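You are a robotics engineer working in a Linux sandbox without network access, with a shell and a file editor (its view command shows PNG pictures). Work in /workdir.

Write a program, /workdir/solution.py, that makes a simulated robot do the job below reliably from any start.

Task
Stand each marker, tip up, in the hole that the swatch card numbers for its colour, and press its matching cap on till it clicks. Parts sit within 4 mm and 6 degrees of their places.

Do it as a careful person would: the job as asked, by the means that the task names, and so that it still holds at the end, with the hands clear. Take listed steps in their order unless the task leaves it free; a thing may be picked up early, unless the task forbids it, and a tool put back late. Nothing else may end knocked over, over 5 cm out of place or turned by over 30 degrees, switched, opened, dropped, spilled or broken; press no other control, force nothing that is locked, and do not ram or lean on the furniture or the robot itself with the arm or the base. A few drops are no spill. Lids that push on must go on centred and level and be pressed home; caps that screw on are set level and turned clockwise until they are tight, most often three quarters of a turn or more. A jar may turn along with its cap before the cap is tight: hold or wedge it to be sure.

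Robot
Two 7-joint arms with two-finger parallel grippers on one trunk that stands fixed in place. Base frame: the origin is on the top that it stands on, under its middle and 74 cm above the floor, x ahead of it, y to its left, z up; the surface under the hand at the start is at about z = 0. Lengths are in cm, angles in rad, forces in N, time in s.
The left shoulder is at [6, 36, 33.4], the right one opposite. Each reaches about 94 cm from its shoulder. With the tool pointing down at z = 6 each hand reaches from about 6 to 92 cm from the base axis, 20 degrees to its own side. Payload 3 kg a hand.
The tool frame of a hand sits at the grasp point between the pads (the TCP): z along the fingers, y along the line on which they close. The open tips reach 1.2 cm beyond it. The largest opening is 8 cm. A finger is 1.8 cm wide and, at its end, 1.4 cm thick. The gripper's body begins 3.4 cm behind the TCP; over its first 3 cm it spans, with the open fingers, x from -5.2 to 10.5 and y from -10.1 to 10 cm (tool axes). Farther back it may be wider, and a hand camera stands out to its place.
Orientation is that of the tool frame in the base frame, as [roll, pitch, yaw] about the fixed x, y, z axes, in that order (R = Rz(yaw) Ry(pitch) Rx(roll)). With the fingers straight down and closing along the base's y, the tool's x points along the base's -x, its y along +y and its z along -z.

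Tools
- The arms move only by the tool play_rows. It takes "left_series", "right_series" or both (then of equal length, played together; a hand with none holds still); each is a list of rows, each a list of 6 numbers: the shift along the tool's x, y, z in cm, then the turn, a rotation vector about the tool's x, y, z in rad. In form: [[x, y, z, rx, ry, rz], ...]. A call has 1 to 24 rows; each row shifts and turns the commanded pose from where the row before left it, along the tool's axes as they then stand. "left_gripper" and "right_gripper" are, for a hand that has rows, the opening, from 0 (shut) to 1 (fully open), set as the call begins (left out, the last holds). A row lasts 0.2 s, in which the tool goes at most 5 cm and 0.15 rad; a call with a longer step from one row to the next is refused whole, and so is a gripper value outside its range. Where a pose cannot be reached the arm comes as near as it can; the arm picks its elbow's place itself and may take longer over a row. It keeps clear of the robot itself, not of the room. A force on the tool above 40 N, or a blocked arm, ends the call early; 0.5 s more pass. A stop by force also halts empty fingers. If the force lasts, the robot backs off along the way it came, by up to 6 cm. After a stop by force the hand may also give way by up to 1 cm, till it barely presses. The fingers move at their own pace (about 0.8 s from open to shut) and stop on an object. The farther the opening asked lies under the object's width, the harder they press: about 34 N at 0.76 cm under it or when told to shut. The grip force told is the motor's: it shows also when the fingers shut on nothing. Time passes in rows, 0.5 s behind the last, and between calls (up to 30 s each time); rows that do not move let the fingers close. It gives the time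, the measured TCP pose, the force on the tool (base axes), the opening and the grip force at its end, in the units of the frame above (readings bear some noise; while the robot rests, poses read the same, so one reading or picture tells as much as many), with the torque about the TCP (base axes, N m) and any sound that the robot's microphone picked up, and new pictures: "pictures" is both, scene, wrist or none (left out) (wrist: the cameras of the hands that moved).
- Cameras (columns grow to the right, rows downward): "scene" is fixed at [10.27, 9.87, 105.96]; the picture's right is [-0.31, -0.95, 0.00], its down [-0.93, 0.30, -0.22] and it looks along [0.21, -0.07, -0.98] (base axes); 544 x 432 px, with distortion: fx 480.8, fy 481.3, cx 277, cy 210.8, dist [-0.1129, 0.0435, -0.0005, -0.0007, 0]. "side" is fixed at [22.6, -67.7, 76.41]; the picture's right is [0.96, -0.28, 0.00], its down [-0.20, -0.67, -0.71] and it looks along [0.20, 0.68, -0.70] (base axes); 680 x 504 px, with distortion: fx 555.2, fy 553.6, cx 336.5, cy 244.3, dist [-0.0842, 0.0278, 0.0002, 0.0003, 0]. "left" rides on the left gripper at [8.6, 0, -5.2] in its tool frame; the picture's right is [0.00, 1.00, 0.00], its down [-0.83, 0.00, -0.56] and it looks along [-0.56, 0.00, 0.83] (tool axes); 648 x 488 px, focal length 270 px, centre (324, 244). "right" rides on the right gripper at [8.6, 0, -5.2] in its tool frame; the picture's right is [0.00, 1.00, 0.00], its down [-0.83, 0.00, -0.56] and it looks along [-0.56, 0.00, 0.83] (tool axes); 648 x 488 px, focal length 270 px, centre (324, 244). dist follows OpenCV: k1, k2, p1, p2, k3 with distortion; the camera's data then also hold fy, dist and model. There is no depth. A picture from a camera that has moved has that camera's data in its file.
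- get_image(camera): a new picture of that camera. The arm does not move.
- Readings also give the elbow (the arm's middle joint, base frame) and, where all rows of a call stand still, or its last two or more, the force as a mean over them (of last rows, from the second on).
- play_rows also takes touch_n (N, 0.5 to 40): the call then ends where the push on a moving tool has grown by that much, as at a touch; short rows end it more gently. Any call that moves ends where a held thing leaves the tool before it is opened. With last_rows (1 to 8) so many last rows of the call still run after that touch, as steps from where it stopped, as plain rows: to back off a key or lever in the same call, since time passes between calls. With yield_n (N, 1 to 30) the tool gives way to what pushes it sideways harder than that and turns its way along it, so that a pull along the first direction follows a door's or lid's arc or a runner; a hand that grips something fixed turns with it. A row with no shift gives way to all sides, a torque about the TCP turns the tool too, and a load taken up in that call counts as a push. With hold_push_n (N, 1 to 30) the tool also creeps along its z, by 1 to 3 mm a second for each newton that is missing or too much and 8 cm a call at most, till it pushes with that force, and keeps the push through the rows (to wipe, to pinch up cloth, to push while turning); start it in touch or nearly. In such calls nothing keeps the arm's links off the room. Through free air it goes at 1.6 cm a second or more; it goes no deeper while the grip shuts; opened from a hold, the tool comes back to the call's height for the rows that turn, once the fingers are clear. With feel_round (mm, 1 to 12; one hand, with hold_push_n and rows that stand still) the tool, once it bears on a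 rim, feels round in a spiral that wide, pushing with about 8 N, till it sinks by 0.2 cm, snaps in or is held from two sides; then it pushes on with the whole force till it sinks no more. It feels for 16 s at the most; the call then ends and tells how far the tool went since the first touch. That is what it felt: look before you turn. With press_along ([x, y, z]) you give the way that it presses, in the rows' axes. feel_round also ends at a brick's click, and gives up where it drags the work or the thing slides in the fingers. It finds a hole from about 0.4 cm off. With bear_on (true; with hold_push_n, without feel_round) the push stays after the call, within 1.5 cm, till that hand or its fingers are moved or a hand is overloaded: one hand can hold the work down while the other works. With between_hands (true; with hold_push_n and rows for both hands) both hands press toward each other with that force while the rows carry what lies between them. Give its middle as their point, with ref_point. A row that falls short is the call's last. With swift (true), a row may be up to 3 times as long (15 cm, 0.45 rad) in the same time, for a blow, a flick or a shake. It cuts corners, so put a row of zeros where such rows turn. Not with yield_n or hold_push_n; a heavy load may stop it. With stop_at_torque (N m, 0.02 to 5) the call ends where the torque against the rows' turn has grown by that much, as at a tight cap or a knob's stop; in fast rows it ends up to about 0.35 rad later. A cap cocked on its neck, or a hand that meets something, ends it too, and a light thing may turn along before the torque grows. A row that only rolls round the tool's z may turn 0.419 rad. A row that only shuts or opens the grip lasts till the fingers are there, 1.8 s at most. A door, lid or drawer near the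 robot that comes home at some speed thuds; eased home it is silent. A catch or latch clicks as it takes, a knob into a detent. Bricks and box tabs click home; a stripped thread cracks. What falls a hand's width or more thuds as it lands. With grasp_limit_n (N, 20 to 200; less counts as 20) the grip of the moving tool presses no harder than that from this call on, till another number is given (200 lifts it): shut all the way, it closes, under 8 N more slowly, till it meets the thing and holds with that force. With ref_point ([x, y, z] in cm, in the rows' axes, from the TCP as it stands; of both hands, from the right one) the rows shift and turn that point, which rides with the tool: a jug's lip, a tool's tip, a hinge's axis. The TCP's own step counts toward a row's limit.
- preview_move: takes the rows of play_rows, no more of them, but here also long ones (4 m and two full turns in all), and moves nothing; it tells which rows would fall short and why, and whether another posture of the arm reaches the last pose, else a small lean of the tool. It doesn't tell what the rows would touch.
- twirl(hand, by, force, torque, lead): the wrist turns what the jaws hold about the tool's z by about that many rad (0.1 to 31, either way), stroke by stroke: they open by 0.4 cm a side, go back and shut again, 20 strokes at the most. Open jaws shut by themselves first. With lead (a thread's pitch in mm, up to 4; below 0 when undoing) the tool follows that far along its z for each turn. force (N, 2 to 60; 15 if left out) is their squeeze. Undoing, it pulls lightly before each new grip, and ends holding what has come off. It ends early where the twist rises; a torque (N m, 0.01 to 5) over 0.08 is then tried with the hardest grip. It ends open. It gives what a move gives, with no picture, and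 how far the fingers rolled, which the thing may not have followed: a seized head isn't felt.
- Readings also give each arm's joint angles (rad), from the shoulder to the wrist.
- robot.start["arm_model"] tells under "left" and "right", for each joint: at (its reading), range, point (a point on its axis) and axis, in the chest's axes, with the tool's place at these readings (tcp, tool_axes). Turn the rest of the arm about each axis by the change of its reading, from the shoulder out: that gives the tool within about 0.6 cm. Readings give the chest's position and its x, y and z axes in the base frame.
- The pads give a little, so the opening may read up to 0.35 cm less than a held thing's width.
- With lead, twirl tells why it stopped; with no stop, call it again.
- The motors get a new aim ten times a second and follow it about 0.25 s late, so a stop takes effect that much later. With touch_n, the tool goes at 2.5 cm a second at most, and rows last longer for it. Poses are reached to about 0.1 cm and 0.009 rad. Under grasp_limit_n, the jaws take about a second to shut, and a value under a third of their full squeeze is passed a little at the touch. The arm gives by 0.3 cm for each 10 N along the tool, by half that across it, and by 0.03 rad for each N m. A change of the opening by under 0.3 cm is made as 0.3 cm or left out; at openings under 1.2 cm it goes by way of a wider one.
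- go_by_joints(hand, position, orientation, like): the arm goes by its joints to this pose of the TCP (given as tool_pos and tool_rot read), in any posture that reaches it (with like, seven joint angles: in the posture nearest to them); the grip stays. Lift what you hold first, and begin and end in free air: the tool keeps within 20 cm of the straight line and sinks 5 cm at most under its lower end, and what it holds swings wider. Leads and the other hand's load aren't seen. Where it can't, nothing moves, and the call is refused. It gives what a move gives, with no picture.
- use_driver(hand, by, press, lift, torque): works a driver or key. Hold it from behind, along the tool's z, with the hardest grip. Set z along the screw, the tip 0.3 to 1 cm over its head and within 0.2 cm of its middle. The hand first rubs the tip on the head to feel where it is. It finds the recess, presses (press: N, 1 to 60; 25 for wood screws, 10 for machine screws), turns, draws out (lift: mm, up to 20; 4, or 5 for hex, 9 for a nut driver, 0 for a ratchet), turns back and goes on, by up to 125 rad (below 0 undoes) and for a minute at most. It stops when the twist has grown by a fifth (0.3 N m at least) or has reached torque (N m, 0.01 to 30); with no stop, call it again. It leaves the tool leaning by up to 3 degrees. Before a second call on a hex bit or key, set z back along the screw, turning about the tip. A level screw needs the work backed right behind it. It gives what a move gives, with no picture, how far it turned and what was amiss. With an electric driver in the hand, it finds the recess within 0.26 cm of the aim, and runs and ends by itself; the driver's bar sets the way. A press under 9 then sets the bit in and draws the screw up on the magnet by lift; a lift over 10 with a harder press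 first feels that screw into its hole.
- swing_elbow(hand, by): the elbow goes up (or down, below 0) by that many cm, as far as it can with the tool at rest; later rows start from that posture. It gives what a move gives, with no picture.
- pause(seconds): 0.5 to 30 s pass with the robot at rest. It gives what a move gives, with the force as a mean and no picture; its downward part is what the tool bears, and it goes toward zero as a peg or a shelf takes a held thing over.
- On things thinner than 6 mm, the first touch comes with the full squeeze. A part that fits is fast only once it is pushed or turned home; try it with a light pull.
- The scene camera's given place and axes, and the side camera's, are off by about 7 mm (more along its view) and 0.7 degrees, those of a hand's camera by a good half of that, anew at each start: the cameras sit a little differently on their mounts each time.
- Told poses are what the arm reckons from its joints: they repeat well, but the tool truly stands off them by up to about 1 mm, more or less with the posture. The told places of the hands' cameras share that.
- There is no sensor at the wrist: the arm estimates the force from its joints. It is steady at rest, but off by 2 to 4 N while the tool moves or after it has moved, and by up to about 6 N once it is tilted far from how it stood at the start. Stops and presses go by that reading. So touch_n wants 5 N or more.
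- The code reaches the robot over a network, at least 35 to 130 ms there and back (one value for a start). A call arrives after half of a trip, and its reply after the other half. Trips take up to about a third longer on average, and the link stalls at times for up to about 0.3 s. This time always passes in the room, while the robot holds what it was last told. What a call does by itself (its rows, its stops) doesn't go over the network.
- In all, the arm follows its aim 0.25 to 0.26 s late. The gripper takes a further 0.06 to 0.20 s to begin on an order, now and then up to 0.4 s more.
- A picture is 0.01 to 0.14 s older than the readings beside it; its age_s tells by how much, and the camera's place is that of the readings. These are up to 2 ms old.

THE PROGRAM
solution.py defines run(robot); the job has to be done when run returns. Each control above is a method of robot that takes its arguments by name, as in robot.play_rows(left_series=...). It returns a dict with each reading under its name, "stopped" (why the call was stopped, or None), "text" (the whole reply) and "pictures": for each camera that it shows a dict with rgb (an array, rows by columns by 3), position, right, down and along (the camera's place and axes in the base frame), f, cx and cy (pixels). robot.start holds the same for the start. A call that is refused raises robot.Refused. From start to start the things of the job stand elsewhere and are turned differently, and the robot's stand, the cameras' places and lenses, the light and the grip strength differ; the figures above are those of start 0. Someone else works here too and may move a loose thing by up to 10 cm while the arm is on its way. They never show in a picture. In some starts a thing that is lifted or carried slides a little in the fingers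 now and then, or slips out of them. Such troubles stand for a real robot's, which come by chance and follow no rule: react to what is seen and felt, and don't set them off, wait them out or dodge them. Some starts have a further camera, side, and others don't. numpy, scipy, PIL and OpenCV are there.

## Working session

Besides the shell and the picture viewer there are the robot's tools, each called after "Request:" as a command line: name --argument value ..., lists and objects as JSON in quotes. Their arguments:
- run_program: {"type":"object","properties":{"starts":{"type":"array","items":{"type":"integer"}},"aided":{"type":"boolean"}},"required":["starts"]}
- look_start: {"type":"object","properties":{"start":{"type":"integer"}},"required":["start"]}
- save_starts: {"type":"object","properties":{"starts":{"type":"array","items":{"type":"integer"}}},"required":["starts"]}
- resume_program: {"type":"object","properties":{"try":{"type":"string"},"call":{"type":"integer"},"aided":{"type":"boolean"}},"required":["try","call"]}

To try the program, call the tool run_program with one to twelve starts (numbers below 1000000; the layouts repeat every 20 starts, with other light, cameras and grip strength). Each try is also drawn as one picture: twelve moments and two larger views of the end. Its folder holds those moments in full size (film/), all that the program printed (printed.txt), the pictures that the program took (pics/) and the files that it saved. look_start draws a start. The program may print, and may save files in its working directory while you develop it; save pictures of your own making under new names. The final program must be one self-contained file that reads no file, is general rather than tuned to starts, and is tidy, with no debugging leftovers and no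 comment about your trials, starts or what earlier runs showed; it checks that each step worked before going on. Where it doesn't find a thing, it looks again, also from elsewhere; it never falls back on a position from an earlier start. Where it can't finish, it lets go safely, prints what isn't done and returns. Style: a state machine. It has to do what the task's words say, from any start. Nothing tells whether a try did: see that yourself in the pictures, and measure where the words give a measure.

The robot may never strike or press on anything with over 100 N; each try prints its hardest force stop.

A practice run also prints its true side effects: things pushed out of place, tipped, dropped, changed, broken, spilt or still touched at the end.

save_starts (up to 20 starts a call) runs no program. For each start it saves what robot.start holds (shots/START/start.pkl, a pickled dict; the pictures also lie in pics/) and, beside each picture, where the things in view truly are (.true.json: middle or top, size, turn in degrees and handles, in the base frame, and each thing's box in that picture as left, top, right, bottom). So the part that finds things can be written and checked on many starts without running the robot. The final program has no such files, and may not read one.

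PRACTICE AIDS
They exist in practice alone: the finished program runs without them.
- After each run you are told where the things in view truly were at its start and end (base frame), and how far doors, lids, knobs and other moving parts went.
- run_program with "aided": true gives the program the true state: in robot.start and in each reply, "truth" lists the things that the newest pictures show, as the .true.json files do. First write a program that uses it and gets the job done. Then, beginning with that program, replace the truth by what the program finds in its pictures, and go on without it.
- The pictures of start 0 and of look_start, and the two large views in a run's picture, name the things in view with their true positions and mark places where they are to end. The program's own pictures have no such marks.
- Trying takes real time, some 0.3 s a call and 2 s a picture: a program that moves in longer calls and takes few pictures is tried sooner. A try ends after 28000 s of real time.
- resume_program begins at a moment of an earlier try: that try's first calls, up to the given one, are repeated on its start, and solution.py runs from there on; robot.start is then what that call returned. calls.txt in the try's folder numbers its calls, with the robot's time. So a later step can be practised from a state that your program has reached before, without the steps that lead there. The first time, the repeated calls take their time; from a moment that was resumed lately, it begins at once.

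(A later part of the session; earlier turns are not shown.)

Request:
run_program --starts '[81,83,84,86,87,89,90,92,96,97,98,99]' --aided false

```text
start 81: the program ran to its end; ended at 1149 s after 660 calls; force stops 0; side effects: none; picture: runs/015_start81/film.png
truly, at the start (base frame, cm): broad marker middle [26.6, 19.5, 2.5], turned 90.0 degrees; broad marker middle [26.6, -16.0, 2.5], turned 90.0 degrees; broad marker middle [26.6, -25.0, 2.5], turned 90.0 degrees; broad marker middle [26.6, 28.5, 2.5], turned 90.0 degrees; broad marker middle [26.6, -20.5, 2.5], turned 90.0 degrees; broad marker middle [26.6, 15.0, 2.5], turned 90.0 degrees; broad marker middle [26.6, -29.5, 2.5], turned 90.0 degrees; broad marker middle [26.6, 24.0, 2.5], turned 90.0 degrees; marker cap middle [40.5, -15.1, 1.8], turned -142.0 degrees; marker cap middle [52.8, 30.4, 0.7], turned 173.0 degrees; marker cap middle [38.4, -11.7, 1.8], turned 82.0 degrees; marker cap middle [45.5, -11.1, 1.8], turned -27.0 degrees; marker cap middle [43.6, 32.6, 1.8], turned 123.0 degrees; marker cap middle [43.0, 14.0, 1.8], turned -68.0 degrees; marker cap middle [47.0, 0.5, 1.8], turned -3.0 degrees; marker cap middle [42.0, -11.2, 1.8], turned 2.0 degrees
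truly, at the end (base frame, cm): broad marker middle [29.7, 6.6, 8.9], turned -90.0 degrees; broad marker middle [29.6, 1.8, 8.9], turned -90.0 degrees; broad marker middle [29.7, -3.0, 8.9], turned -91.0 degrees; broad marker middle [29.6, -7.7, 8.9], turned -91.0 degrees; broad marker middle [24.7, 6.7, 8.9], turned -90.0 degrees; broad marker middle [24.7, 1.9, 8.9], turned -90.0 degrees; broad marker middle [24.7, -2.9, 8.9], turned -90.0 degrees; broad marker middle [24.8, -7.7, 8.9], turned -90.0 degrees; marker cap middle [29.7, 6.6, 14.8], turned -15.0 degrees; marker cap middle [29.6, 1.8, 14.8], turned 15.0 degrees; marker cap middle [29.7, -3.0, 14.8], turned -15.0 degrees; marker cap middle [29.6, -7.7, 14.8], turned 25.0 degrees; marker cap middle [24.7, 6.7, 14.8], turned 16.0 degrees; marker cap middle [24.7, 1.9, 14.8], turned 15.0 degrees; marker cap middle [24.7, -2.9, 14.8], turned 15.0 degrees; marker cap middle [24.8, -7.7, 14.8], turned -138.0 degrees

start 83: the program ran to its end; ended at 1125 s after 619 calls; force stops 0; side effects: none; picture: runs/015_start83/film.png
truly, at the start (base frame, cm): broad marker middle [31.6, 24.5, 2.5], turned 90.0 degrees; broad marker middle [31.6, -11.0, 2.5], turned 90.0 degrees; broad marker middle [31.6, -20.0, 2.5], turned 90.0 degrees; broad marker middle [31.6, 33.5, 2.5], turned 90.0 degrees; broad marker middle [31.6, -15.5, 2.5], turned 90.0 degrees; broad marker middle [31.6, 20.0, 2.5], turned 90.0 degrees; broad marker middle [31.6, -24.5, 2.5], turned 90.0 degrees; broad marker middle [31.6, 29.0, 2.5], turned 90.0 degrees; marker cap middle [46.4, 2.2, 1.8], turned 30.0 degrees; marker cap middle [41.8, 31.2, 1.8], turned 11.0 degrees; marker cap middle [49.5, 37.9,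 1.8], turned 156.0 degrees; marker cap middle [51.4, -20.2, 1.8], turned 160.0 degrees; marker cap middle [39.2, 5.9, 1.8], turned 25.0 degrees; marker cap middle [35.5, 41.8, 0.7], turned -105.0 degrees; marker cap middle [46.9, 5.2, 1.8], turned -89.0 degrees; marker cap middle [47.4, -16.1, 1.8], turned -37.0 degrees
truly, at the end (base frame, cm): broad marker middle [34.8, 11.6, 8.9], turned -90.0 degrees; broad marker middle [34.7, 6.9, 8.9], turned -90.0 degrees; broad marker middle [34.8, 2.1, 8.9], turned -90.0 degrees; broad marker middle [34.6, -2.7, 8.9], turned -90.0 degrees; broad marker middle [29.7, 11.7, 8.9], turned -90.0 degrees; broad marker middle [29.6, 7.0, 8.9], turned -90.0 degrees; broad marker middle [29.6, 2.2, 8.9], turned -90.0 degrees; broad marker middle [29.8, -2.7, 8.9], turned -90.0 degrees; marker cap middle [34.8, 11.6, 14.8], turned -105.0 degrees; marker cap middle [34.7, 6.9, 14.8], turned 13.0 degrees; marker cap middle [34.8, 2.1, 14.8], turned 18.0 degrees; marker cap middle [34.6, -2.7, 14.8], turned 15.0 degrees; marker cap middle [29.7, 11.7, 14.8], turned 79.0 degrees; marker cap middle [29.6, 7.0, 14.8], turned -106.0 degrees; marker cap middle [29.6, 2.2, 14.8], turned 15.0 degrees; marker cap middle [29.8, -2.7, 14.8], turned 15.0 degrees

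start 84: the program ran to its end; ended at 1213 s after 677 calls; force stops 0; side effects: none; picture: runs/015_start84/film.png
truly, at the start (base frame, cm): broad marker middle [26.6, 19.5, 2.5], turned 90.0 degrees; broad marker middle [26.7, -16.0, 2.5], turned 90.0 degrees; broad marker middle [26.7, -25.0, 2.5], turned 90.0 degrees; broad marker middle [26.6, 28.5, 2.5], turned 90.0 degrees; broad marker middle [26.7, -20.5, 2.5], turned 90.0 degrees; broad marker middle [26.6, 15.0, 2.5], turned 90.0 degrees; broad marker middle [26.7, -29.5, 2.5], turned 90.0 degrees; broad marker middle [26.6, 24.0, 2.5], turned 90.0 degrees; marker cap middle [42.8, -2.6, 1.8], turned -127.0 degrees; marker cap middle [43.8, 21.8, 1.8], turned 55.0 degrees; marker cap middle [45.4, 12.2, 1.8], turned -59.0 degrees; marker cap middle [45.7, -11.2, 1.8], turned 132.0 degrees; marker cap middle [43.1, 30.7, 1.8], turned 53.0 degrees; marker cap middle [37.5, 7.9, 1.8], turned -147.0 degrees; marker cap middle [46.1, -29.8, 1.8], turned -20.0 degrees; marker cap middle [39.5, 2.9, 1.8], turned -116.0 degrees
truly, at the end (base frame, cm): broad marker middle [29.7, 6.7, 8.9], turned -90.0 degrees; broad marker middle [29.7, 1.9, 8.9], turned -90.0 degrees; broad marker middle [29.6, -3.0, 8.9], turned -72.0 degrees; broad marker middle [29.6, -7.7, 8.9], turned -90.0 degrees; broad marker middle [24.8, 6.7, 8.9], turned -90.0 degrees; broad marker middle [24.7, 2.0, 8.9], turned -90.0 degrees; broad marker middle [24.8, -2.9, 8.9], turned -90.0 degrees; broad marker middle [24.8, -7.7, 8.9], turned -97.0 degrees; marker cap middle [29.7, 6.7, 14.8], turned 168.0 degrees; marker cap middle [29.7, 1.9, 14.8], turned 15.0 degrees; marker cap middle [29.6, -3.0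, 14.8], turned 15.0 degrees; marker cap middle [29.6, -7.7, 14.8], turned 15.0 degrees; marker cap middle [24.8, 6.7, 14.8], turned 19.0 degrees; marker cap middle [24.7, 2.0, 14.8], turned 15.0 degrees; marker cap middle [24.8, -2.9, 14.8], turned 15.0 degrees; marker cap middle [24.8, -7.7, 14.8], turned -158.0 degrees

start 86: the program ran to its end; ended at 1058 s after 589 calls; force stops 0; side effects: none; picture: runs/015_start86/film.png
truly, at the start (base frame, cm): broad marker middle [26.6, 19.5, 2.5], turned 90.0 degrees; broad marker middle [26.6, -16.0, 2.5], turned 90.0 degrees; broad marker middle [26.6, -25.0, 2.5], turned 90.0 degrees; broad marker middle [26.6, 28.5, 2.5], turned 90.0 degrees; broad marker middle [26.6, -20.5, 2.5], turned 90.0 degrees; broad marker middle [26.6, 15.0, 2.5], turned 90.0 degrees; broad marker middle [26.6, -29.5, 2.5], turned 90.0 degrees; broad marker middle [26.6, 24.0, 2.5], turned 90.0 degrees; marker cap middle [44.9, -31.3, 1.8], turned 39.0 degrees; marker cap middle [45.7, 32.8, 1.8], turned 74.0 degrees; marker cap middle [37.7, -2.1, 1.8], turned 99.0 degrees; marker cap middle [39.6, -23.9, 1.8], turned 66.0 degrees; marker cap middle [35.9, 31.3, 1.8], turned 140.0 degrees; marker cap middle [44.7, 29.5, 1.8], turned 6.0 degrees; marker cap middle [41.7, 1.8, 1.8], turned 142.0 degrees; marker cap middle [44.7, -10.1, 1.8], turned -167.0 degrees
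truly, at the end (base frame, cm): broad marker middle [29.6, 6.7, 8.9], turned -90.0 degrees; broad marker middle [29.7, 2.0, 8.9], turned -90.0 degrees; broad marker middle [29.7, -3.0, 8.9], turned -90.0 degrees; broad marker middle [29.7, -7.7, 8.9], turned -90.0 degrees; broad marker middle [24.7, 6.7, 8.9], turned -88.0 degrees; broad marker middle [24.7, 1.9, 8.9], turned -91.0 degrees; broad marker middle [24.7, -2.9, 8.9], turned -90.0 degrees; broad marker middle [24.7, -7.7, 8.9], turned -90.0 degrees; marker cap middle [29.6, 6.7, 14.8], turned 10.0 degrees; marker cap middle [29.7, 2.0, 14.8], turned 29.0 degrees; marker cap middle [29.7, -3.0, 14.8], turned 15.0 degrees; marker cap middle [29.7, -7.7, 14.8], turned -104.0 degrees; marker cap middle [24.7, 6.7, 14.8], turned 8.0 degrees; marker cap middle [24.7, 1.9, 14.8], turned 16.0 degrees; marker cap middle [24.7, -2.9, 14.8], turned 15.0 degrees; marker cap middle [24.7, -7.7, 14.8], turned 15.0 degrees

start 87: the program ran to its end; ended at 956 s after 546 calls; force stops 0; side effects: none; picture: runs/015_start87/film.png
truly, at the start (base frame, cm): broad marker middle [31.6, 9.5, 2.5], turned 90.0 degrees; broad marker middle [31.6, -26.0, 2.5], turned 90.0 degrees; broad marker middle [31.6, -35.0, 2.5], turned 90.0 degrees; broad marker middle [31.6, 18.5, 2.5], turned 90.0 degrees; broad marker middle [31.6, -30.5, 2.5], turned 90.0 degrees; broad marker middle [31.6, 5.0, 2.5], turned 90.0 degrees; broad marker middle [31.6, -39.5, 2.5], turned 90.0 degrees; broad marker middle [31.6, 14.0, 2.5], turned 90.0 degrees; marker cap middle [51.8, -12.1, 1.8], turned 20.0 degrees; marker cap middle [51.6, 20.2, 1.8], turned -39.0 degrees; marker cap middle [50.4, 1.8, 1.8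], turned 2.0 degrees; marker cap middle [53.6, -43.7, 1.4], turned -62.0 degrees; marker cap middle [46.7, 2.1, 1.8], turned 92.0 degrees; marker cap middle [42.1, -16.5, 1.8], turned 126.0 degrees; marker cap middle [47.7, -37.4, 1.8], turned -62.0 degrees; marker cap middle [45.5, -11.2, 1.8], turned -96.0 degrees
truly, at the end (base frame, cm): broad marker middle [34.7, -3.2, 8.9], turned -90.0 degrees; broad marker middle [34.7, -8.1, 8.9], turned -90.0 degrees; broad marker middle [34.7, -12.9, 8.9], turned -89.0 degrees; broad marker middle [34.7, -17.8, 8.9], turned -90.0 degrees; broad marker middle [29.6, -3.3, 8.9], turned -90.0 degrees; broad marker middle [29.7, -8.1, 8.9], turned -90.0 degrees; broad marker middle [29.6, -12.9, 8.9], turned -89.0 degrees; broad marker middle [29.7, -17.7, 8.9], turned -90.0 degrees; marker cap middle [34.7, -3.3, 14.8], turned 15.0 degrees; marker cap middle [34.7, -8.1, 14.8], turned 15.0 degrees; marker cap middle [34.7, -12.9, 14.8], turned 14.0 degrees; marker cap middle [34.7, -17.8, 14.8], turned 71.0 degrees; marker cap middle [29.6, -3.3, 14.8], turned 15.0 degrees; marker cap middle [29.7, -8.1, 14.8], turned 16.0 degrees; marker cap middle [29.6, -12.9, 14.8], turned 15.0 degrees; marker cap middle [29.7, -17.7, 14.8], turned 15.0 degrees

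start 89: the program ran to its end; ended at 1025 s after 586 calls; force stops 0; side effects: none; picture: runs/015_start89/film.png
truly, at the start (base frame, cm): broad marker middle [26.6, 19.5, 2.5], turned 90.0 degrees; broad marker middle [26.7, -16.0, 2.5], turned 90.0 degrees; broad marker middle [26.7, -25.0, 2.5], turned 90.0 degrees; broad marker middle [26.6, 28.5, 2.5], turned 90.0 degrees; broad marker middle [26.7, -20.5, 2.5], turned 90.0 degrees; broad marker middle [26.6, 15.0, 2.5], turned 90.0 degrees; broad marker middle [26.7, -29.5, 2.5], turned 90.0 degrees; broad marker middle [26.6, 24.0, 2.5], turned 90.0 degrees; marker cap middle [46.8, 6.2, 1.8], turned 27.0 degrees; marker cap middle [46.4, 15.8, 1.8], turned 177.0 degrees; marker cap middle [42.5, 22.6, 1.8], turned 77.0 degrees; marker cap middle [45.0, -29.6, 1.8], turned 71.0 degrees; marker cap middle [43.3, 18.3, 1.8], turned -136.0 degrees; marker cap middle [48.0, 30.7, 1.6], turned -3.0 degrees; marker cap middle [41.3, -4.8, 1.8], turned -86.0 degrees; marker cap middle [45.9, -0.3, 1.8], turned -124.0 degrees
truly, at the end (base frame, cm): broad marker middle [29.6, 6.7, 8.9], turned -91.0 degrees; broad marker middle [29.7, 1.9, 8.9], turned -62.0 degrees; broad marker middle [29.8, -2.9, 8.9], turned -90.0 degrees; broad marker middle [29.7, -7.7, 8.9], turned -90.0 degrees; broad marker middle [24.8, 6.7, 8.9], turned -90.0 degrees; broad marker middle [24.6, 1.9, 8.9], turned -90.0 degrees; broad marker middle [24.6, -2.9, 8.9], turned -90.0 degrees; broad marker middle [24.8, -7.7, 8.9], turned -90.0 degrees; marker cap middle [29.6, 6.7, 14.8], turned -177.0 degrees; marker cap middle [29.7, 1.9, 14.8], turned 21.0 degrees; marker cap middle [29.8, -2.9,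 14.8], turned 16.0 degrees; marker cap middle [29.7, -7.7, 14.8], turned 15.0 degrees; marker cap middle [24.8, 6.7, 14.8], turned 15.0 degrees; marker cap middle [24.6, 1.9, 14.8], turned 15.0 degrees; marker cap middle [24.6, -2.9, 14.8], turned 15.0 degrees; marker cap middle [24.8, -7.7, 14.8], turned 15.0 degrees

start 90: the program ran to its end; ended at 1092 s after 642 calls; force stops 0; side effects: none; picture: runs/015_start90/film.png
truly, at the start (base frame, cm): broad marker middle [26.6, 9.5, 2.5], turned 90.0 degrees; broad marker middle [26.6, -26.0, 2.5], turned 90.0 degrees; broad marker middle [26.6, -35.0, 2.5], turned 90.0 degrees; broad marker middle [26.6, 18.5, 2.5], turned 90.0 degrees; broad marker middle [26.6, -30.5, 2.5], turned 90.0 degrees; broad marker middle [26.6, 5.0, 2.5], turned 90.0 degrees; broad marker middle [26.6, -39.5, 2.5], turned 90.0 degrees; broad marker middle [26.6, 14.0, 2.5], turned 90.0 degrees; marker cap middle [42.7, -39.6, 1.8], turned 67.0 degrees; marker cap middle [30.3, 22.7, 1.8], turned -14.0 degrees; marker cap middle [42.0, 10.6, 1.8], turned 64.0 degrees; marker cap middle [42.2, -34.0, 1.8], turned 126.0 degrees; marker cap middle [37.0, -8.2, 1.8], turned 7.0 degrees; marker cap middle [42.4, 5.1, 1.8], turned -92.0 degrees; marker cap middle [41.4, -19.5, 1.8], turned -58.0 degrees; marker cap middle [42.1, -15.3, 1.8], turned -49.0 degrees
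truly, at the end (base frame, cm): broad marker middle [29.6, -3.3, 8.9], turned -90.0 degrees; broad marker middle [29.7, -8.1, 8.9], turned -90.0 degrees; broad marker middle [29.8, -12.9, 8.9], turned -76.0 degrees; broad marker middle [29.6, -17.7, 8.9], turned -97.0 degrees; broad marker middle [24.6, -3.4, 8.9], turned -90.0 degrees; broad marker middle [24.7, -8.1, 8.9], turned -118.0 degrees; broad marker middle [24.7, -13.0, 8.9], turned -90.0 degrees; broad marker middle [24.7, -17.7, 8.9], turned -89.0 degrees; marker cap middle [29.6, -3.3, 14.8], turned 19.0 degrees; marker cap middle [25.4, 8.5, 1.8], turned -9.0 degrees; marker cap middle [29.8, -12.9, 14.8], turned 12.0 degrees; marker cap middle [29.6, -17.7, 14.8], turned 15.0 degrees; marker cap middle [24.6, -3.4, 14.8], turned 15.0 degrees; marker cap middle [24.7, -8.1, 14.8], turned 23.0 degrees; marker cap middle [24.7, -13.0, 14.8], turned 174.0 degrees; marker cap middle [24.7, -17.7, 14.8], turned 64.0 degrees
Not done: the cap of hue 227 degrees is not in its place.

start 92: the program ran to its end; ended at 1134 s after 616 calls; force stops 0; side effects: none; picture: runs/015_start92/film.png
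truly, at the start (base frame, cm): broad marker middle [31.6, 24.5, 2.5], turned 90.0 degrees; broad marker middle [31.7, -11.0, 2.5], turned 90.0 degrees; broad marker middle [31.7, -20.0, 2.5], turned 90.0 degrees; broad marker middle [31.6, 33.5, 2.5], turned 90.0 degrees; broad marker middle [31.7, -15.5, 2.5], turned 90.0 degrees; broad marker middle [31.6, 20.0, 2.5], turned 90.0 degrees; broad marker middle [31.7, -24.5, 2.5], turned 90.0 degrees; broad marker middle [31.6, 29.0, 2.5], turned 90.0 degrees; marker cap middle [49.5, -5.5, 1.8], turned -3.0 degrees; marker cap middle [50.2, 20.7, 1.8], turned 51.0 degrees; marker cap middle [37.4, -7.7, 1.8], turned -66.0 degrees; marker cap middle [51.0, -15.3, 1.8], turned -101.0 degrees; marker cap middle [44.8, 16.7, 1.8], turned -47.0 degrees; marker cap middle [42.8, 1.8, 1.8], turned -70.0 degrees; marker cap middle [44.3, -9.9, 1.8], turned -101.0 degrees; marker cap middle [48.7, -11.3, 1.8], turned -13.0 degrees
truly, at the end (base frame, cm): broad marker middle [34.6, 11.7, 8.9], turned -90.0 degrees; broad marker middle [34.7, 6.9, 8.9], turned -90.0 degrees; broad marker middle [34.6, 2.1, 8.9], turned -90.0 degrees; broad marker middle [34.7, -2.7, 8.9], turned -90.0 degrees; broad marker middle [29.8, 11.7, 8.9], turned -87.0 degrees; broad marker middle [29.6, 7.0, 8.9], turned -91.0 degrees; broad marker middle [29.7, 2.1, 8.9], turned -91.0 degrees; broad marker middle [29.7, -2.6, 8.9], turned -90.0 degrees; marker cap middle [34.6, 11.7, 14.8], turned 16.0 degrees; marker cap middle [34.7, 6.9, 14.8], turned 16.0 degrees; marker cap middle [34.6, 2.1, 14.8], turned 15.0 degrees; marker cap middle [34.7, -2.7, 14.8], turned 25.0 degrees; marker cap middle [29.8, 11.7, 14.8], turned 15.0 degrees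; marker cap middle [29.6, 7.0, 14.8], turned 86.0 degrees; marker cap middle [29.7, 2.1, 14.8], turned 19.0 degrees; marker cap middle [29.7, -2.6, 14.8], turned 1.0 degrees

start 96: the program ran to its end; ended at 933 s after 540 calls; force stops 0; side effects: none; picture: runs/015_start96/film.png
truly, at the start (base frame, cm): broad marker middle [26.6, 19.5, 2.5], turned 90.0 degrees; broad marker middle [26.6, -16.0, 2.5], turned 90.0 degrees; broad marker middle [26.6, -25.0, 2.5], turned 90.0 degrees; broad marker middle [26.6, 28.5, 2.5], turned 90.0 degrees; broad marker middle [26.6, -20.5, 2.5], turned 90.0 degrees; broad marker middle [26.6, 15.0, 2.5], turned 90.0 degrees; broad marker middle [26.6, -29.5, 2.5], turned 90.0 degrees; broad marker middle [26.6, 24.0, 2.5], turned 90.0 degrees; marker cap middle [45.0, -1.6, 1.8], turned 102.0 degrees; marker cap middle [45.8, 33.6, 1.8], turned -146.0 degrees; marker cap middle [42.6, 19.8, 1.8], turned 74.0 degrees; marker cap middle [46.2, -30.5, 1.8], turned 76.0 degrees; marker cap middle [39.5, 35.8, 0.7], turned 111.0 degrees; marker cap middle [46.7, 24.6, 1.8], turned -98.0 degrees; marker cap middle [45.1, 7.5, 1.8], turned 126.0 degrees; marker cap middle [41.3, 3.7, 1.8], turned 130.0 degrees
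truly, at the end (base frame, cm): broad marker middle [29.7, 6.7, 8.9], turned -83.0 degrees; broad marker middle [29.7, 1.9, 8.9], turned -90.0 degrees; broad marker middle [29.8, -3.0, 8.9], turned -90.0 degrees; broad marker middle [29.7, -7.7, 8.9], turned -96.0 degrees; broad marker middle [24.7, 6.7, 8.9], turned -90.0 degrees; broad marker middle [24.8, 1.9, 8.9], turned -90.0 degrees; broad marker middle [24.7, -2.9, 8.9], turned -95.0 degrees; broad marker middle [24.8, -7.7, 8.9], turned -90.0 degrees; marker cap middle [29.7, 6.7, 14.8], turned 15.0 degrees; marker cap middle [29.7, 1.9, 14.8], turned 15.0 degrees; marker cap middle [29.8, -2.9, 14.8], turned 20.0 degrees; marker cap middle [29.7, -7.7, 14.8], turned 15.0 degrees; marker cap middle [24.7, 6.7, 14.8], turned -136.0 degrees; marker cap middle [24.8, 1.9, 14.8], turned 15.0 degrees; marker cap middle [24.7, -2.9, 14.8], turned 15.0 degrees; marker cap middle [24.8, -7.7, 14.8], turned 18.0 degrees

start 97: the program ran to its end; ended at 1022 s after 582 calls; force stops 0; side effects: none; picture: runs/015_start97/film.png
truly, at the start (base frame, cm): broad marker middle [31.6, 14.5, 2.5], turned 90.0 degrees; broad marker middle [31.7, -21.0, 2.5], turned 90.0 degrees; broad marker middle [31.7, -30.0, 2.5], turned 90.0 degrees; broad marker middle [31.6, 23.5, 2.5], turned 90.0 degrees; broad marker middle [31.7, -25.5, 2.5], turned 90.0 degrees; broad marker middle [31.6, 10.0, 2.5], turned 90.0 degrees; broad marker middle [31.7, -34.5, 2.5], turned 90.0 degrees; broad marker middle [31.6, 19.0, 2.5], turned 90.0 degrees; marker cap middle [50.4, -25.4, 1.8], turned 20.0 degrees; marker cap middle [45.7, 15.1, 1.8], turned -15.0 degrees; marker cap middle [48.6, 20.6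, 1.8], turned 107.0 degrees; marker cap middle [49.3, -30.6, 1.8], turned -52.0 degrees; marker cap middle [33.8, 30.6, 1.3], turned 14.0 degrees; marker cap middle [51.7, 25.5, 1.8], turned -112.0 degrees; marker cap middle [51.4, -7.4, 1.8], turned 26.0 degrees; marker cap middle [47.4, 1.7, 1.8], turned 42.0 degrees
truly, at the end (base frame, cm): broad marker middle [34.7, 1.7, 8.9], turned -90.0 degrees; broad marker middle [34.6, -3.1, 8.9], turned -90.0 degrees; broad marker middle [34.8, -7.8, 8.9], turned -90.0 degrees; broad marker middle [34.6, -12.7, 8.9], turned -90.0 degrees; broad marker middle [29.7, 1.8, 8.9], turned -90.0 degrees; broad marker middle [29.7, -3.0, 8.9], turned -90.0 degrees; broad marker middle [29.7, -7.9, 8.9], turned -90.0 degrees; broad marker middle [29.8, -12.6, 8.9], turned -90.0 degrees; marker cap middle [34.7, 1.7, 14.8], turned 15.0 degrees; marker cap middle [34.6, -3.1, 14.8], turned 15.0 degrees; marker cap middle [34.8, -7.8, 14.8], turned 15.0 degrees; marker cap middle [34.6, -12.7, 14.8], turned 15.0 degrees; marker cap middle [29.7, 1.8, 14.8], turned -75.0 degrees; marker cap middle [29.7, -3.0, 14.8], turned 15.0 degrees; marker cap middle [29.7, -7.9, 14.8], turned 14.0 degrees; marker cap middle [29.8, -12.6, 14.8], turned 15.0 degrees

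start 98: the program ran to its end; ended at 1130 s after 645 calls; force stops 0; side effects: none; picture: runs/015_start98/film.png
truly, at the start (base frame, cm): broad marker middle [26.6, 19.5, 2.5], turned 90.0 degrees; broad marker middle [26.6, -16.0, 2.5], turned 90.0 degrees; broad marker middle [26.6, -25.0, 2.5], turned 90.0 degrees; broad marker middle [26.6, 28.5, 2.5], turned 90.0 degrees; broad marker middle [26.6, -20.5, 2.5], turned 90.0 degrees; broad marker middle [26.6, 15.0, 2.5], turned 90.0 degrees; broad marker middle [26.6, -29.5, 2.5], turned 90.0 degrees; broad marker middle [26.6, 24.0, 2.5], turned 90.0 degrees; marker cap middle [44.5, -7.0, 1.8], turned 170.0 degrees; marker cap middle [34.8, 2.0, 1.8], turned 36.0 degrees; marker cap middle [29.7, 31.9, 1.8], turned -162.0 degrees; marker cap middle [42.6, -2.4, 1.8], turned -166.0 degrees; marker cap middle [44.9, 27.5, 1.8], turned 167.0 degrees; marker cap middle [35.5, 34.3, 1.5], turned 120.0 degrees; marker cap middle [46.1, -20.8, 1.8], turned 103.0 degrees; marker cap middle [43.4, 5.1, 1.8], turned 164.0 degrees
truly, at the end (base frame, cm): broad marker middle [29.7, 6.7, 8.9], turned -90.0 degrees; broad marker middle [29.7, 1.9, 8.9], turned -83.0 degrees; broad marker middle [29.7, -2.9, 8.9], turned -76.0 degrees; broad marker middle [29.7, -7.7, 8.9], turned -90.0 degrees; broad marker middle [24.8, 6.7, 8.9], turned -90.0 degrees; broad marker middle [24.6, 2.0, 8.9], turned -90.0 degrees; broad marker middle [24.6, -2.8, 8.9], turned -125.0 degrees; broad marker middle [24.7, -7.7, 8.9], turned -90.0 degrees; marker cap middle [29.7, 6.7, 14.8], turned 16.0 degrees; marker cap middle [29.7, 1.9, 14.8], turned 15.0 degrees; marker cap middle [29.7, -2.9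, 14.8], turned 13.0 degrees; marker cap middle [29.7, -7.7, 14.8], turned 8.0 degrees; marker cap middle [24.8, 6.7, 14.8], turned 30.0 degrees; marker cap middle [24.6, 2.0, 14.8], turned 15.0 degrees; marker cap middle [24.6, -2.8, 14.8], turned 15.0 degrees; marker cap middle [24.7, -7.7, 14.8], turned 15.0 degrees

start 99: the program ran to its end; ended at 1036 s after 592 calls; force stops 0; side effects: none; picture: runs/015_start99/film.png
truly, at the start (base frame, cm): broad marker middle [31.6, 14.5, 2.5], turned 90.0 degrees; broad marker middle [31.6, -21.0, 2.5], turned 90.0 degrees; broad marker middle [31.6, -30.0, 2.5], turned 90.0 degrees; broad marker middle [31.6, 23.5, 2.5], turned 90.0 degrees; broad marker middle [31.6, -25.5, 2.5], turned 90.0 degrees; broad marker middle [31.6, 10.0, 2.5], turned 90.0 degrees; broad marker middle [31.6, -34.5, 2.5], turned 90.0 degrees; broad marker middle [31.6, 19.0, 2.5], turned 90.0 degrees; marker cap middle [46.3, 4.4, 1.8], turned 176.0 degrees; marker cap middle [50.2, 13.1, 1.8], turned -167.0 degrees; marker cap middle [29.6, 30.7, 0.7], turned 109.0 degrees; marker cap middle [53.4, -33.8, 1.4], turned -68.0 degrees; marker cap middle [39.8, 0.2, 1.8], turned 119.0 degrees; marker cap middle [35.0, 27.2, 1.8], turned -172.0 degrees; marker cap middle [45.8, -26.2, 1.8], turned 123.0 degrees; marker cap middle [50.4, 6.6, 1.8], turned 57.0 degrees
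truly, at the end (base frame, cm): broad marker middle [34.8, 1.7, 8.9], turned -90.0 degrees; broad marker middle [34.7, -3.2, 8.9], turned -90.0 degrees; broad marker middle [34.8, -7.8, 8.9], turned -90.0 degrees; broad marker middle [34.7, -12.7, 8.9], turned -90.0 degrees; broad marker middle [29.7, 1.7, 8.9], turned -90.0 degrees; broad marker middle [29.6, -3.1, 8.9], turned -90.0 degrees; broad marker middle [29.8, -7.8, 8.9], turned -90.0 degrees; broad marker middle [29.8, -12.7, 8.9], turned -89.0 degrees; marker cap middle [34.8, 1.7, 14.8], turned 15.0 degrees; marker cap middle [34.7, -3.2, 14.8], turned 15.0 degrees; marker cap middle [34.8, -7.8, 14.8], turned -137.0 degrees; marker cap middle [34.7, -12.7, 14.8], turned 45.0 degrees; marker cap middle [29.7, 1.7, 14.8], turned 15.0 degrees; marker cap middle [29.6, -3.1, 14.8], turned 15.0 degrees; marker cap middle [29.8, -7.8, 14.8], turned 15.0 degrees; marker cap middle [29.8, -12.7, 14.8], turned 6.0 degrees
```

```bash
cd /workdir && cmp solution.py dev/solution_run015.py && echo same && export OMP_NUM_THREADS=1 && cat dev/seq.py && python3 dev/seq.py 015_start90 && ls runs/015_start90 && ls runs/015_start90/pics | wc -l && cat runs/015_start90/printed.txt
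```

```text
same
# the course of a run without a trace, from where its pictures were taken: A approach, S search, L line-up/confirm, B block view
import glob,json,os,sys,numpy as np
from scipy.spatial.transform import Rotation
CAM=Rotation.from_matrix(np.array([[0,1,0],[-0.83,0,-0.56],[-0.56,0,0.83]]).T).as_matrix()
def course(run):
    calls=[l.split() for l in open(f'/workdir/runs/{run}/calls.txt')]; imgs=[c for c in calls if c[-1]=='get_image']
    fs=[f for f in sorted(glob.glob(f'/workdir/runs/{run}/pics/*.json'),key=lambda f:int(os.path.basename(f).split('_')[0])) if not os.path.basename(f).startswith('000')]
    out=[]
    for c,f in list(zip(imgs,fs))[13:]:
        d=json.load(open(f)); R=np.column_stack([d['right'],d['down'],d['along']])@CAM.T; p=np.array(d['position'])-R@[8.6,0,-5.2]
        tilt=np.degrees(np.arctan2(R[2,0],-R[2,2]))
        k='L' if tilt<-35 else 'A' if p[2]<14.5 else 'B' if -17<tilt<-9 else 'S'
        out.append((k,int(c[0]),os.path.basename(f)[:-5],p))
    return out
if __name__=='__main__':
    for run in sys.argv[1:]:
        o=course(run); s=''
        for (k,c,n,p),prev in zip(o,[('-',0)]+o):
            if k=='A' or k!=prev[0] and k in 'SB': s+=' '+k+n.split('_')[0]+n.split('_')[1][0]+('(%.0f,%.0f)'%tuple(p[:2]) if k=='A' else '')
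            else: s+=k.lower()+(str(c-prev[1]) if k=='L' and prev[0]=='L' and c-prev[1] not in(2,5,7) else '')
        print(run[4:],s.replace('lll ','. '))
start90  S087lsss A104l(30,5). A132r(30,-30). A162l(28,14). A189r(28,-40). A216l(43,5)lll10 A242l(37,-8) A263r(39,-10). A286r(42,-15) S305ls A310l(41,-8). A340r(42,-19) S348rs A361l(44,-26) A384r(39,-20). A413r(30,-26). A440l(30,10). A465r(28,-35). A491l(28,19). A519r(41,11). A542r(42,-39). A571l(30,22) S583ls A600r(42,-34) A615r(43,-38). S645ls B654l S657lsss B671l S674lsss B687l
calls.txt
film
film.png
pics
printed.txt
solution.py
212
Not done: the cap of hue 227 degrees is not in its place.
```

View /workdir/runs/015_start90/film.png

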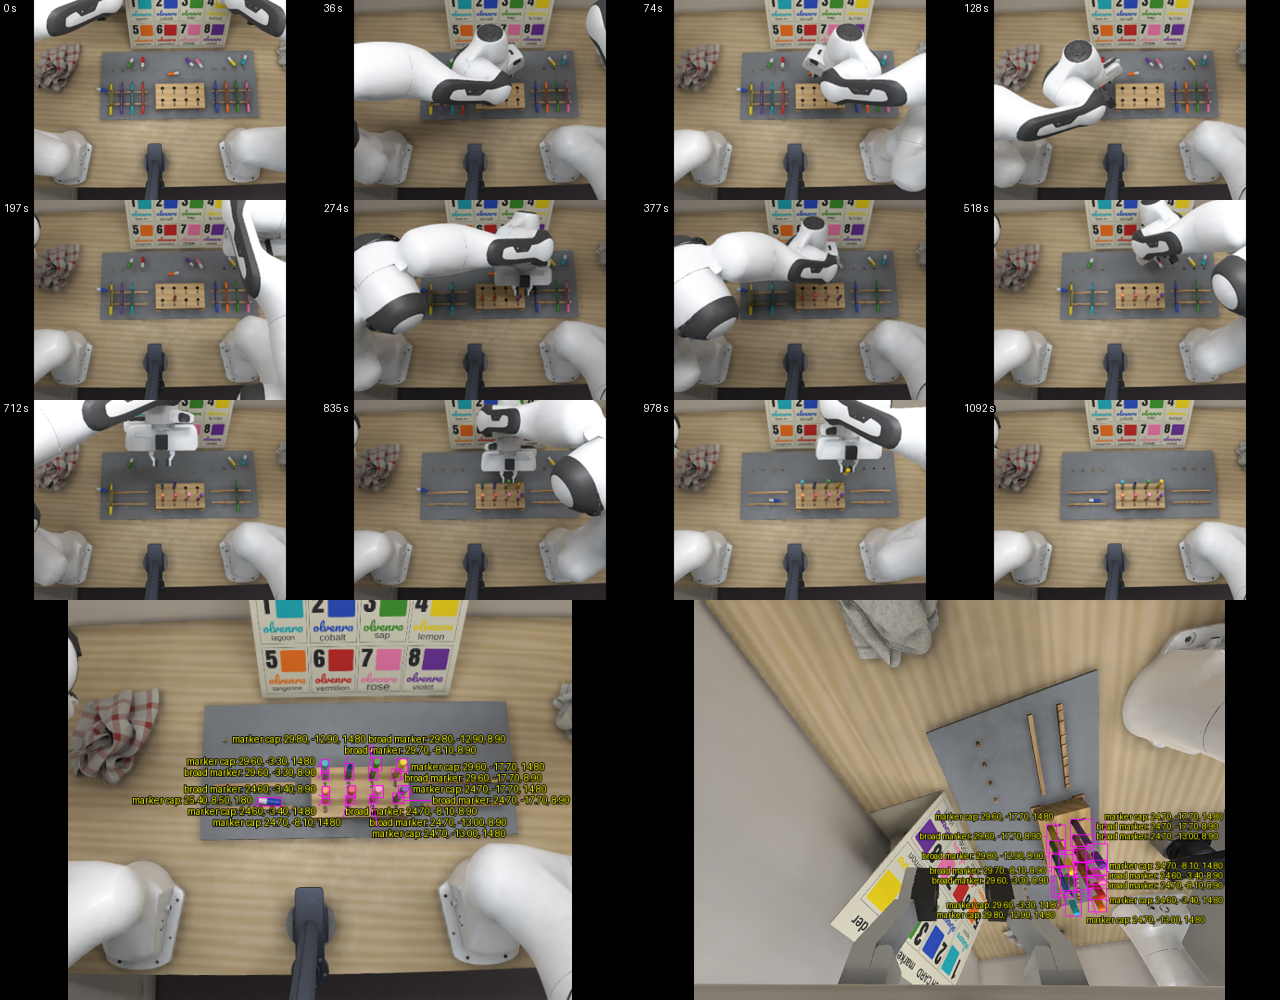

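```bash
cd /workdir && sed -n 525,562p runs/015_start90/calls.txt; ls runs/015_start90/pics | grep png | tail -28 | tr '\n' ' '; cat dev/mont.py; cat dev/s1.py
```

```text
525 896.4 s play_rows
526 898.4 s play_rows
527 900.1 s play_rows
528 901.2 s go_by_joints
529 905.1 s play_rows
530 906.3 s go_by_joints
531 907.5 s play_rows
532 907.5 s get_image
533 910.4 s play_rows
534 910.4 s get_image
535 913.9 s play_rows
536 915.4 s play_rows
537 916.5 s play_rows
538 917.6 s go_by_joints
539 918.8 s play_rows
540 919.8 s go_by_joints
541 921.0 s play_rows
542 922.0 s go_by_joints
543 923.2 s play_rows
544 924.2 s go_by_joints
545 926.3 s play_rows
546 927.7 s go_by_joints
547 929.9 s play_rows
548 929.9 s get_image
549 931.0 s play_rows
550 933.9 s play_rows
551 935.1 s play_rows
552 936.6 s play_rows
553 938.5 s play_rows
554 940.9 s play_rows
555 941.8 s play_rows
556 945.3 s play_rows
557 946.5 s play_rows
558 948.0 s play_rows
559 949.4 s play_rows
560 954.8 s play_rows
561 955.9 s play_rows
562 956.9 s play_rows
527_right.png 529_right.png 537_right.png 542_right.png 553_right.png 555_right.png 562_right.png 571_left.png 583_left.png 585_left.png 600_right.png 615_right.png 628_right.png 630_right.png 637_right.png 645_left.png 649_left.png 654_left.png 657_left.png 662_left.png 664_left.png 666_left.png 671_left.png 674_left.png 678_left.png 680_left.png 682_left.png 687_left.png import sys, cv2, numpy as np
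def mont(files,out,cols=2,scale=1.0):
    ims=[cv2.imread(f) if isinstance(f,str) else f for f in files]
    h=max(i.shape[0] for i in ims); w=max(i.shape[1] for i in ims)
    ims=[cv2.copyMakeBorder(i,0,h-i.shape[0],0,w-i.shape[1],cv2.BORDER_CONSTANT) for i in ims]
    for i,f in zip(ims,files):
        if isinstance(f,str): cv2.putText(i,f.split('/')[-1],(5,15),0,0.5,(0,255,255),1)
    while len(ims)%cols: ims.append(np.zeros_like(ims[0]))
    m=np.vstack([np.hstack(ims[i:i+cols]) for i in range(0,len(ims),cols)])
    if scale!=1: m=cv2.resize(m,None,fx=scale,fy=scale,interpolation=cv2.INTER_AREA if scale<1 else cv2.INTER_CUBIC)
    cv2.imwrite(out,m)
if __name__=='__main__':
    mont(sys.argv[4:],sys.argv[1],int(sys.argv[2]),float(sys.argv[3]))
# the survey of any run, rebuilt from its saved pictures alone
import glob,json,os,sys,pickle
exec(open('/workdir/solution.py').read().split('# ---- practice only')[0])
np.set_printoptions(precision=2,suppress=True,linewidth=200)
class FakeArm:
    def __init__(s,n): s.name=n; s.mount=np.zeros(6); s.gains=np.ones(3); s.width=8.0
    def picture(s): return s.pic
CAM=np.array([[0,1,0],[-0.83,0,-0.56],[-0.56,0,0.83]]).T; CAM=Rotation.from_matrix(CAM).as_matrix()
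def view_of(arms,f,width=8.0):
    d=json.load(open(f[:-4]+'.json')); a=arms['left' if 'left' in f else 'right']; d['rgb']=cv2.imread(f)[...,::-1].copy(); a.pic=d
    a.rot=Rotation.from_matrix(np.column_stack([d['right'],d['down'],d['along']])).as_matrix()@CAM.T; a.pos=np.array(d['position'])-a.rot@LENS; a.width=width
    return View(a)
def survey_of(run):
    fs=sorted((f for f in glob.glob(f'/workdir/runs/{run}/pics/*.png') if not os.path.basename(f).startswith('000_')),key=lambda f:int(os.path.basename(f).split('_')[0]))
    arms={n:FakeArm(n) for n in('left','right')}; V=[view_of(arms,f) for f in fs[:13]]
    cards=[V[1],V[7]]; views=[v for v in V if v not in cards]
    holes=calibrate_cameras(views,find_holes(V[0])); balance_colours(views,holes)
    for v in cards: v.calibrate()
    card=read_card(cards,views,holes); W=Workplace(views,holes,card)
    M=[Part(MARKER,c,h) for c,h in zip(card.colours,card.holes)]; K=[Part(CAP,m.colour,m.hole,m) for m in M]
    cache_f=f'/workdir/dev/cache/{run}.pkl'
    if os.path.exists(cache_f):
        for p,a in zip(M+K,pickle.load(open(cache_f,'rb'))): p.axis=a and Axis(*a)
    else:
        for p in M+K: locate(W,p,views+cards)
        os.makedirs('/workdir/dev/cache',exist_ok=True); pickle.dump([p.axis and tuple(p.axis) for p in M+K],open(cache_f,'wb'))
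    lying=np.concatenate([p.points() for p in M+K if p.axis])
    return W,views,cards,M,K,lying,arms,fs
def pegs_of(W,views,lying):
    P=W.woodwork(views,lying); top=P[np.abs(P[:,2]-W.mat_z-PEG_HEIGHT)<0.01]
    return P,(top.reshape(-1,8,3).mean(axis=1)-W.middle)@W.axes.T
if __name__=='__main__':
    for run in sys.argv[1:]:
        W,views,cards,M,K,lying,arms,fs=survey_of(run); P,pegs=pegs_of(W,views,lying)
        print(run,len(pegs),' '.join('(%.1f,%.1f)'%tuple(p) for p in pegs[np.argsort(pegs[:,1])]),flush=True)
```

```bash
cd /workdir && P=runs/015_start90/pics; python3 dev/mont.py dev/m1.png 3 0.8 $P/571_left.png $P/583_left.png $P/585_left.png $P/657_left.png $P/662_left.png $P/664_left.png; sed -n 495,535p runs/015_start90/calls.txt | tr '\n' ';'
```

```text
495 851.5 s play_rows;496 852.9 s play_rows;497 854.3 s play_rows;498 856.5 s play_rows;499 858.9 s play_rows;500 860.2 s go_by_joints;501 861.2 s play_rows;502 862.1 s play_rows;503 862.2 s get_image;504 863.6 s play_rows;505 863.7 s get_image;506 864.8 s play_rows;507 867.4 s play_rows;508 868.5 s play_rows;509 871.5 s play_rows;510 872.9 s play_rows;511 874.2 s play_rows;512 874.3 s get_image;513 876.2 s play_rows;514 880.6 s play_rows;515 882.2 s play_rows;516 883.8 s play_rows;517 885.5 s go_by_joints;518 886.4 s play_rows;519 887.8 s play_rows;520 887.9 s get_image;521 888.9 s play_rows;522 891.9 s play_rows;523 893.4 s play_rows;524 894.8 s play_rows;525 896.4 s play_rows;526 898.4 s play_rows;527 900.1 s play_rows;528 901.2 s go_by_joints;529 905.1 s play_rows;530 906.3 s go_by_joints;531 907.5 s play_rows;532 907.5 s get_image;533 910.4 s play_rows;534 910.4 s get_image;535 913.9 s play_rows;
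```

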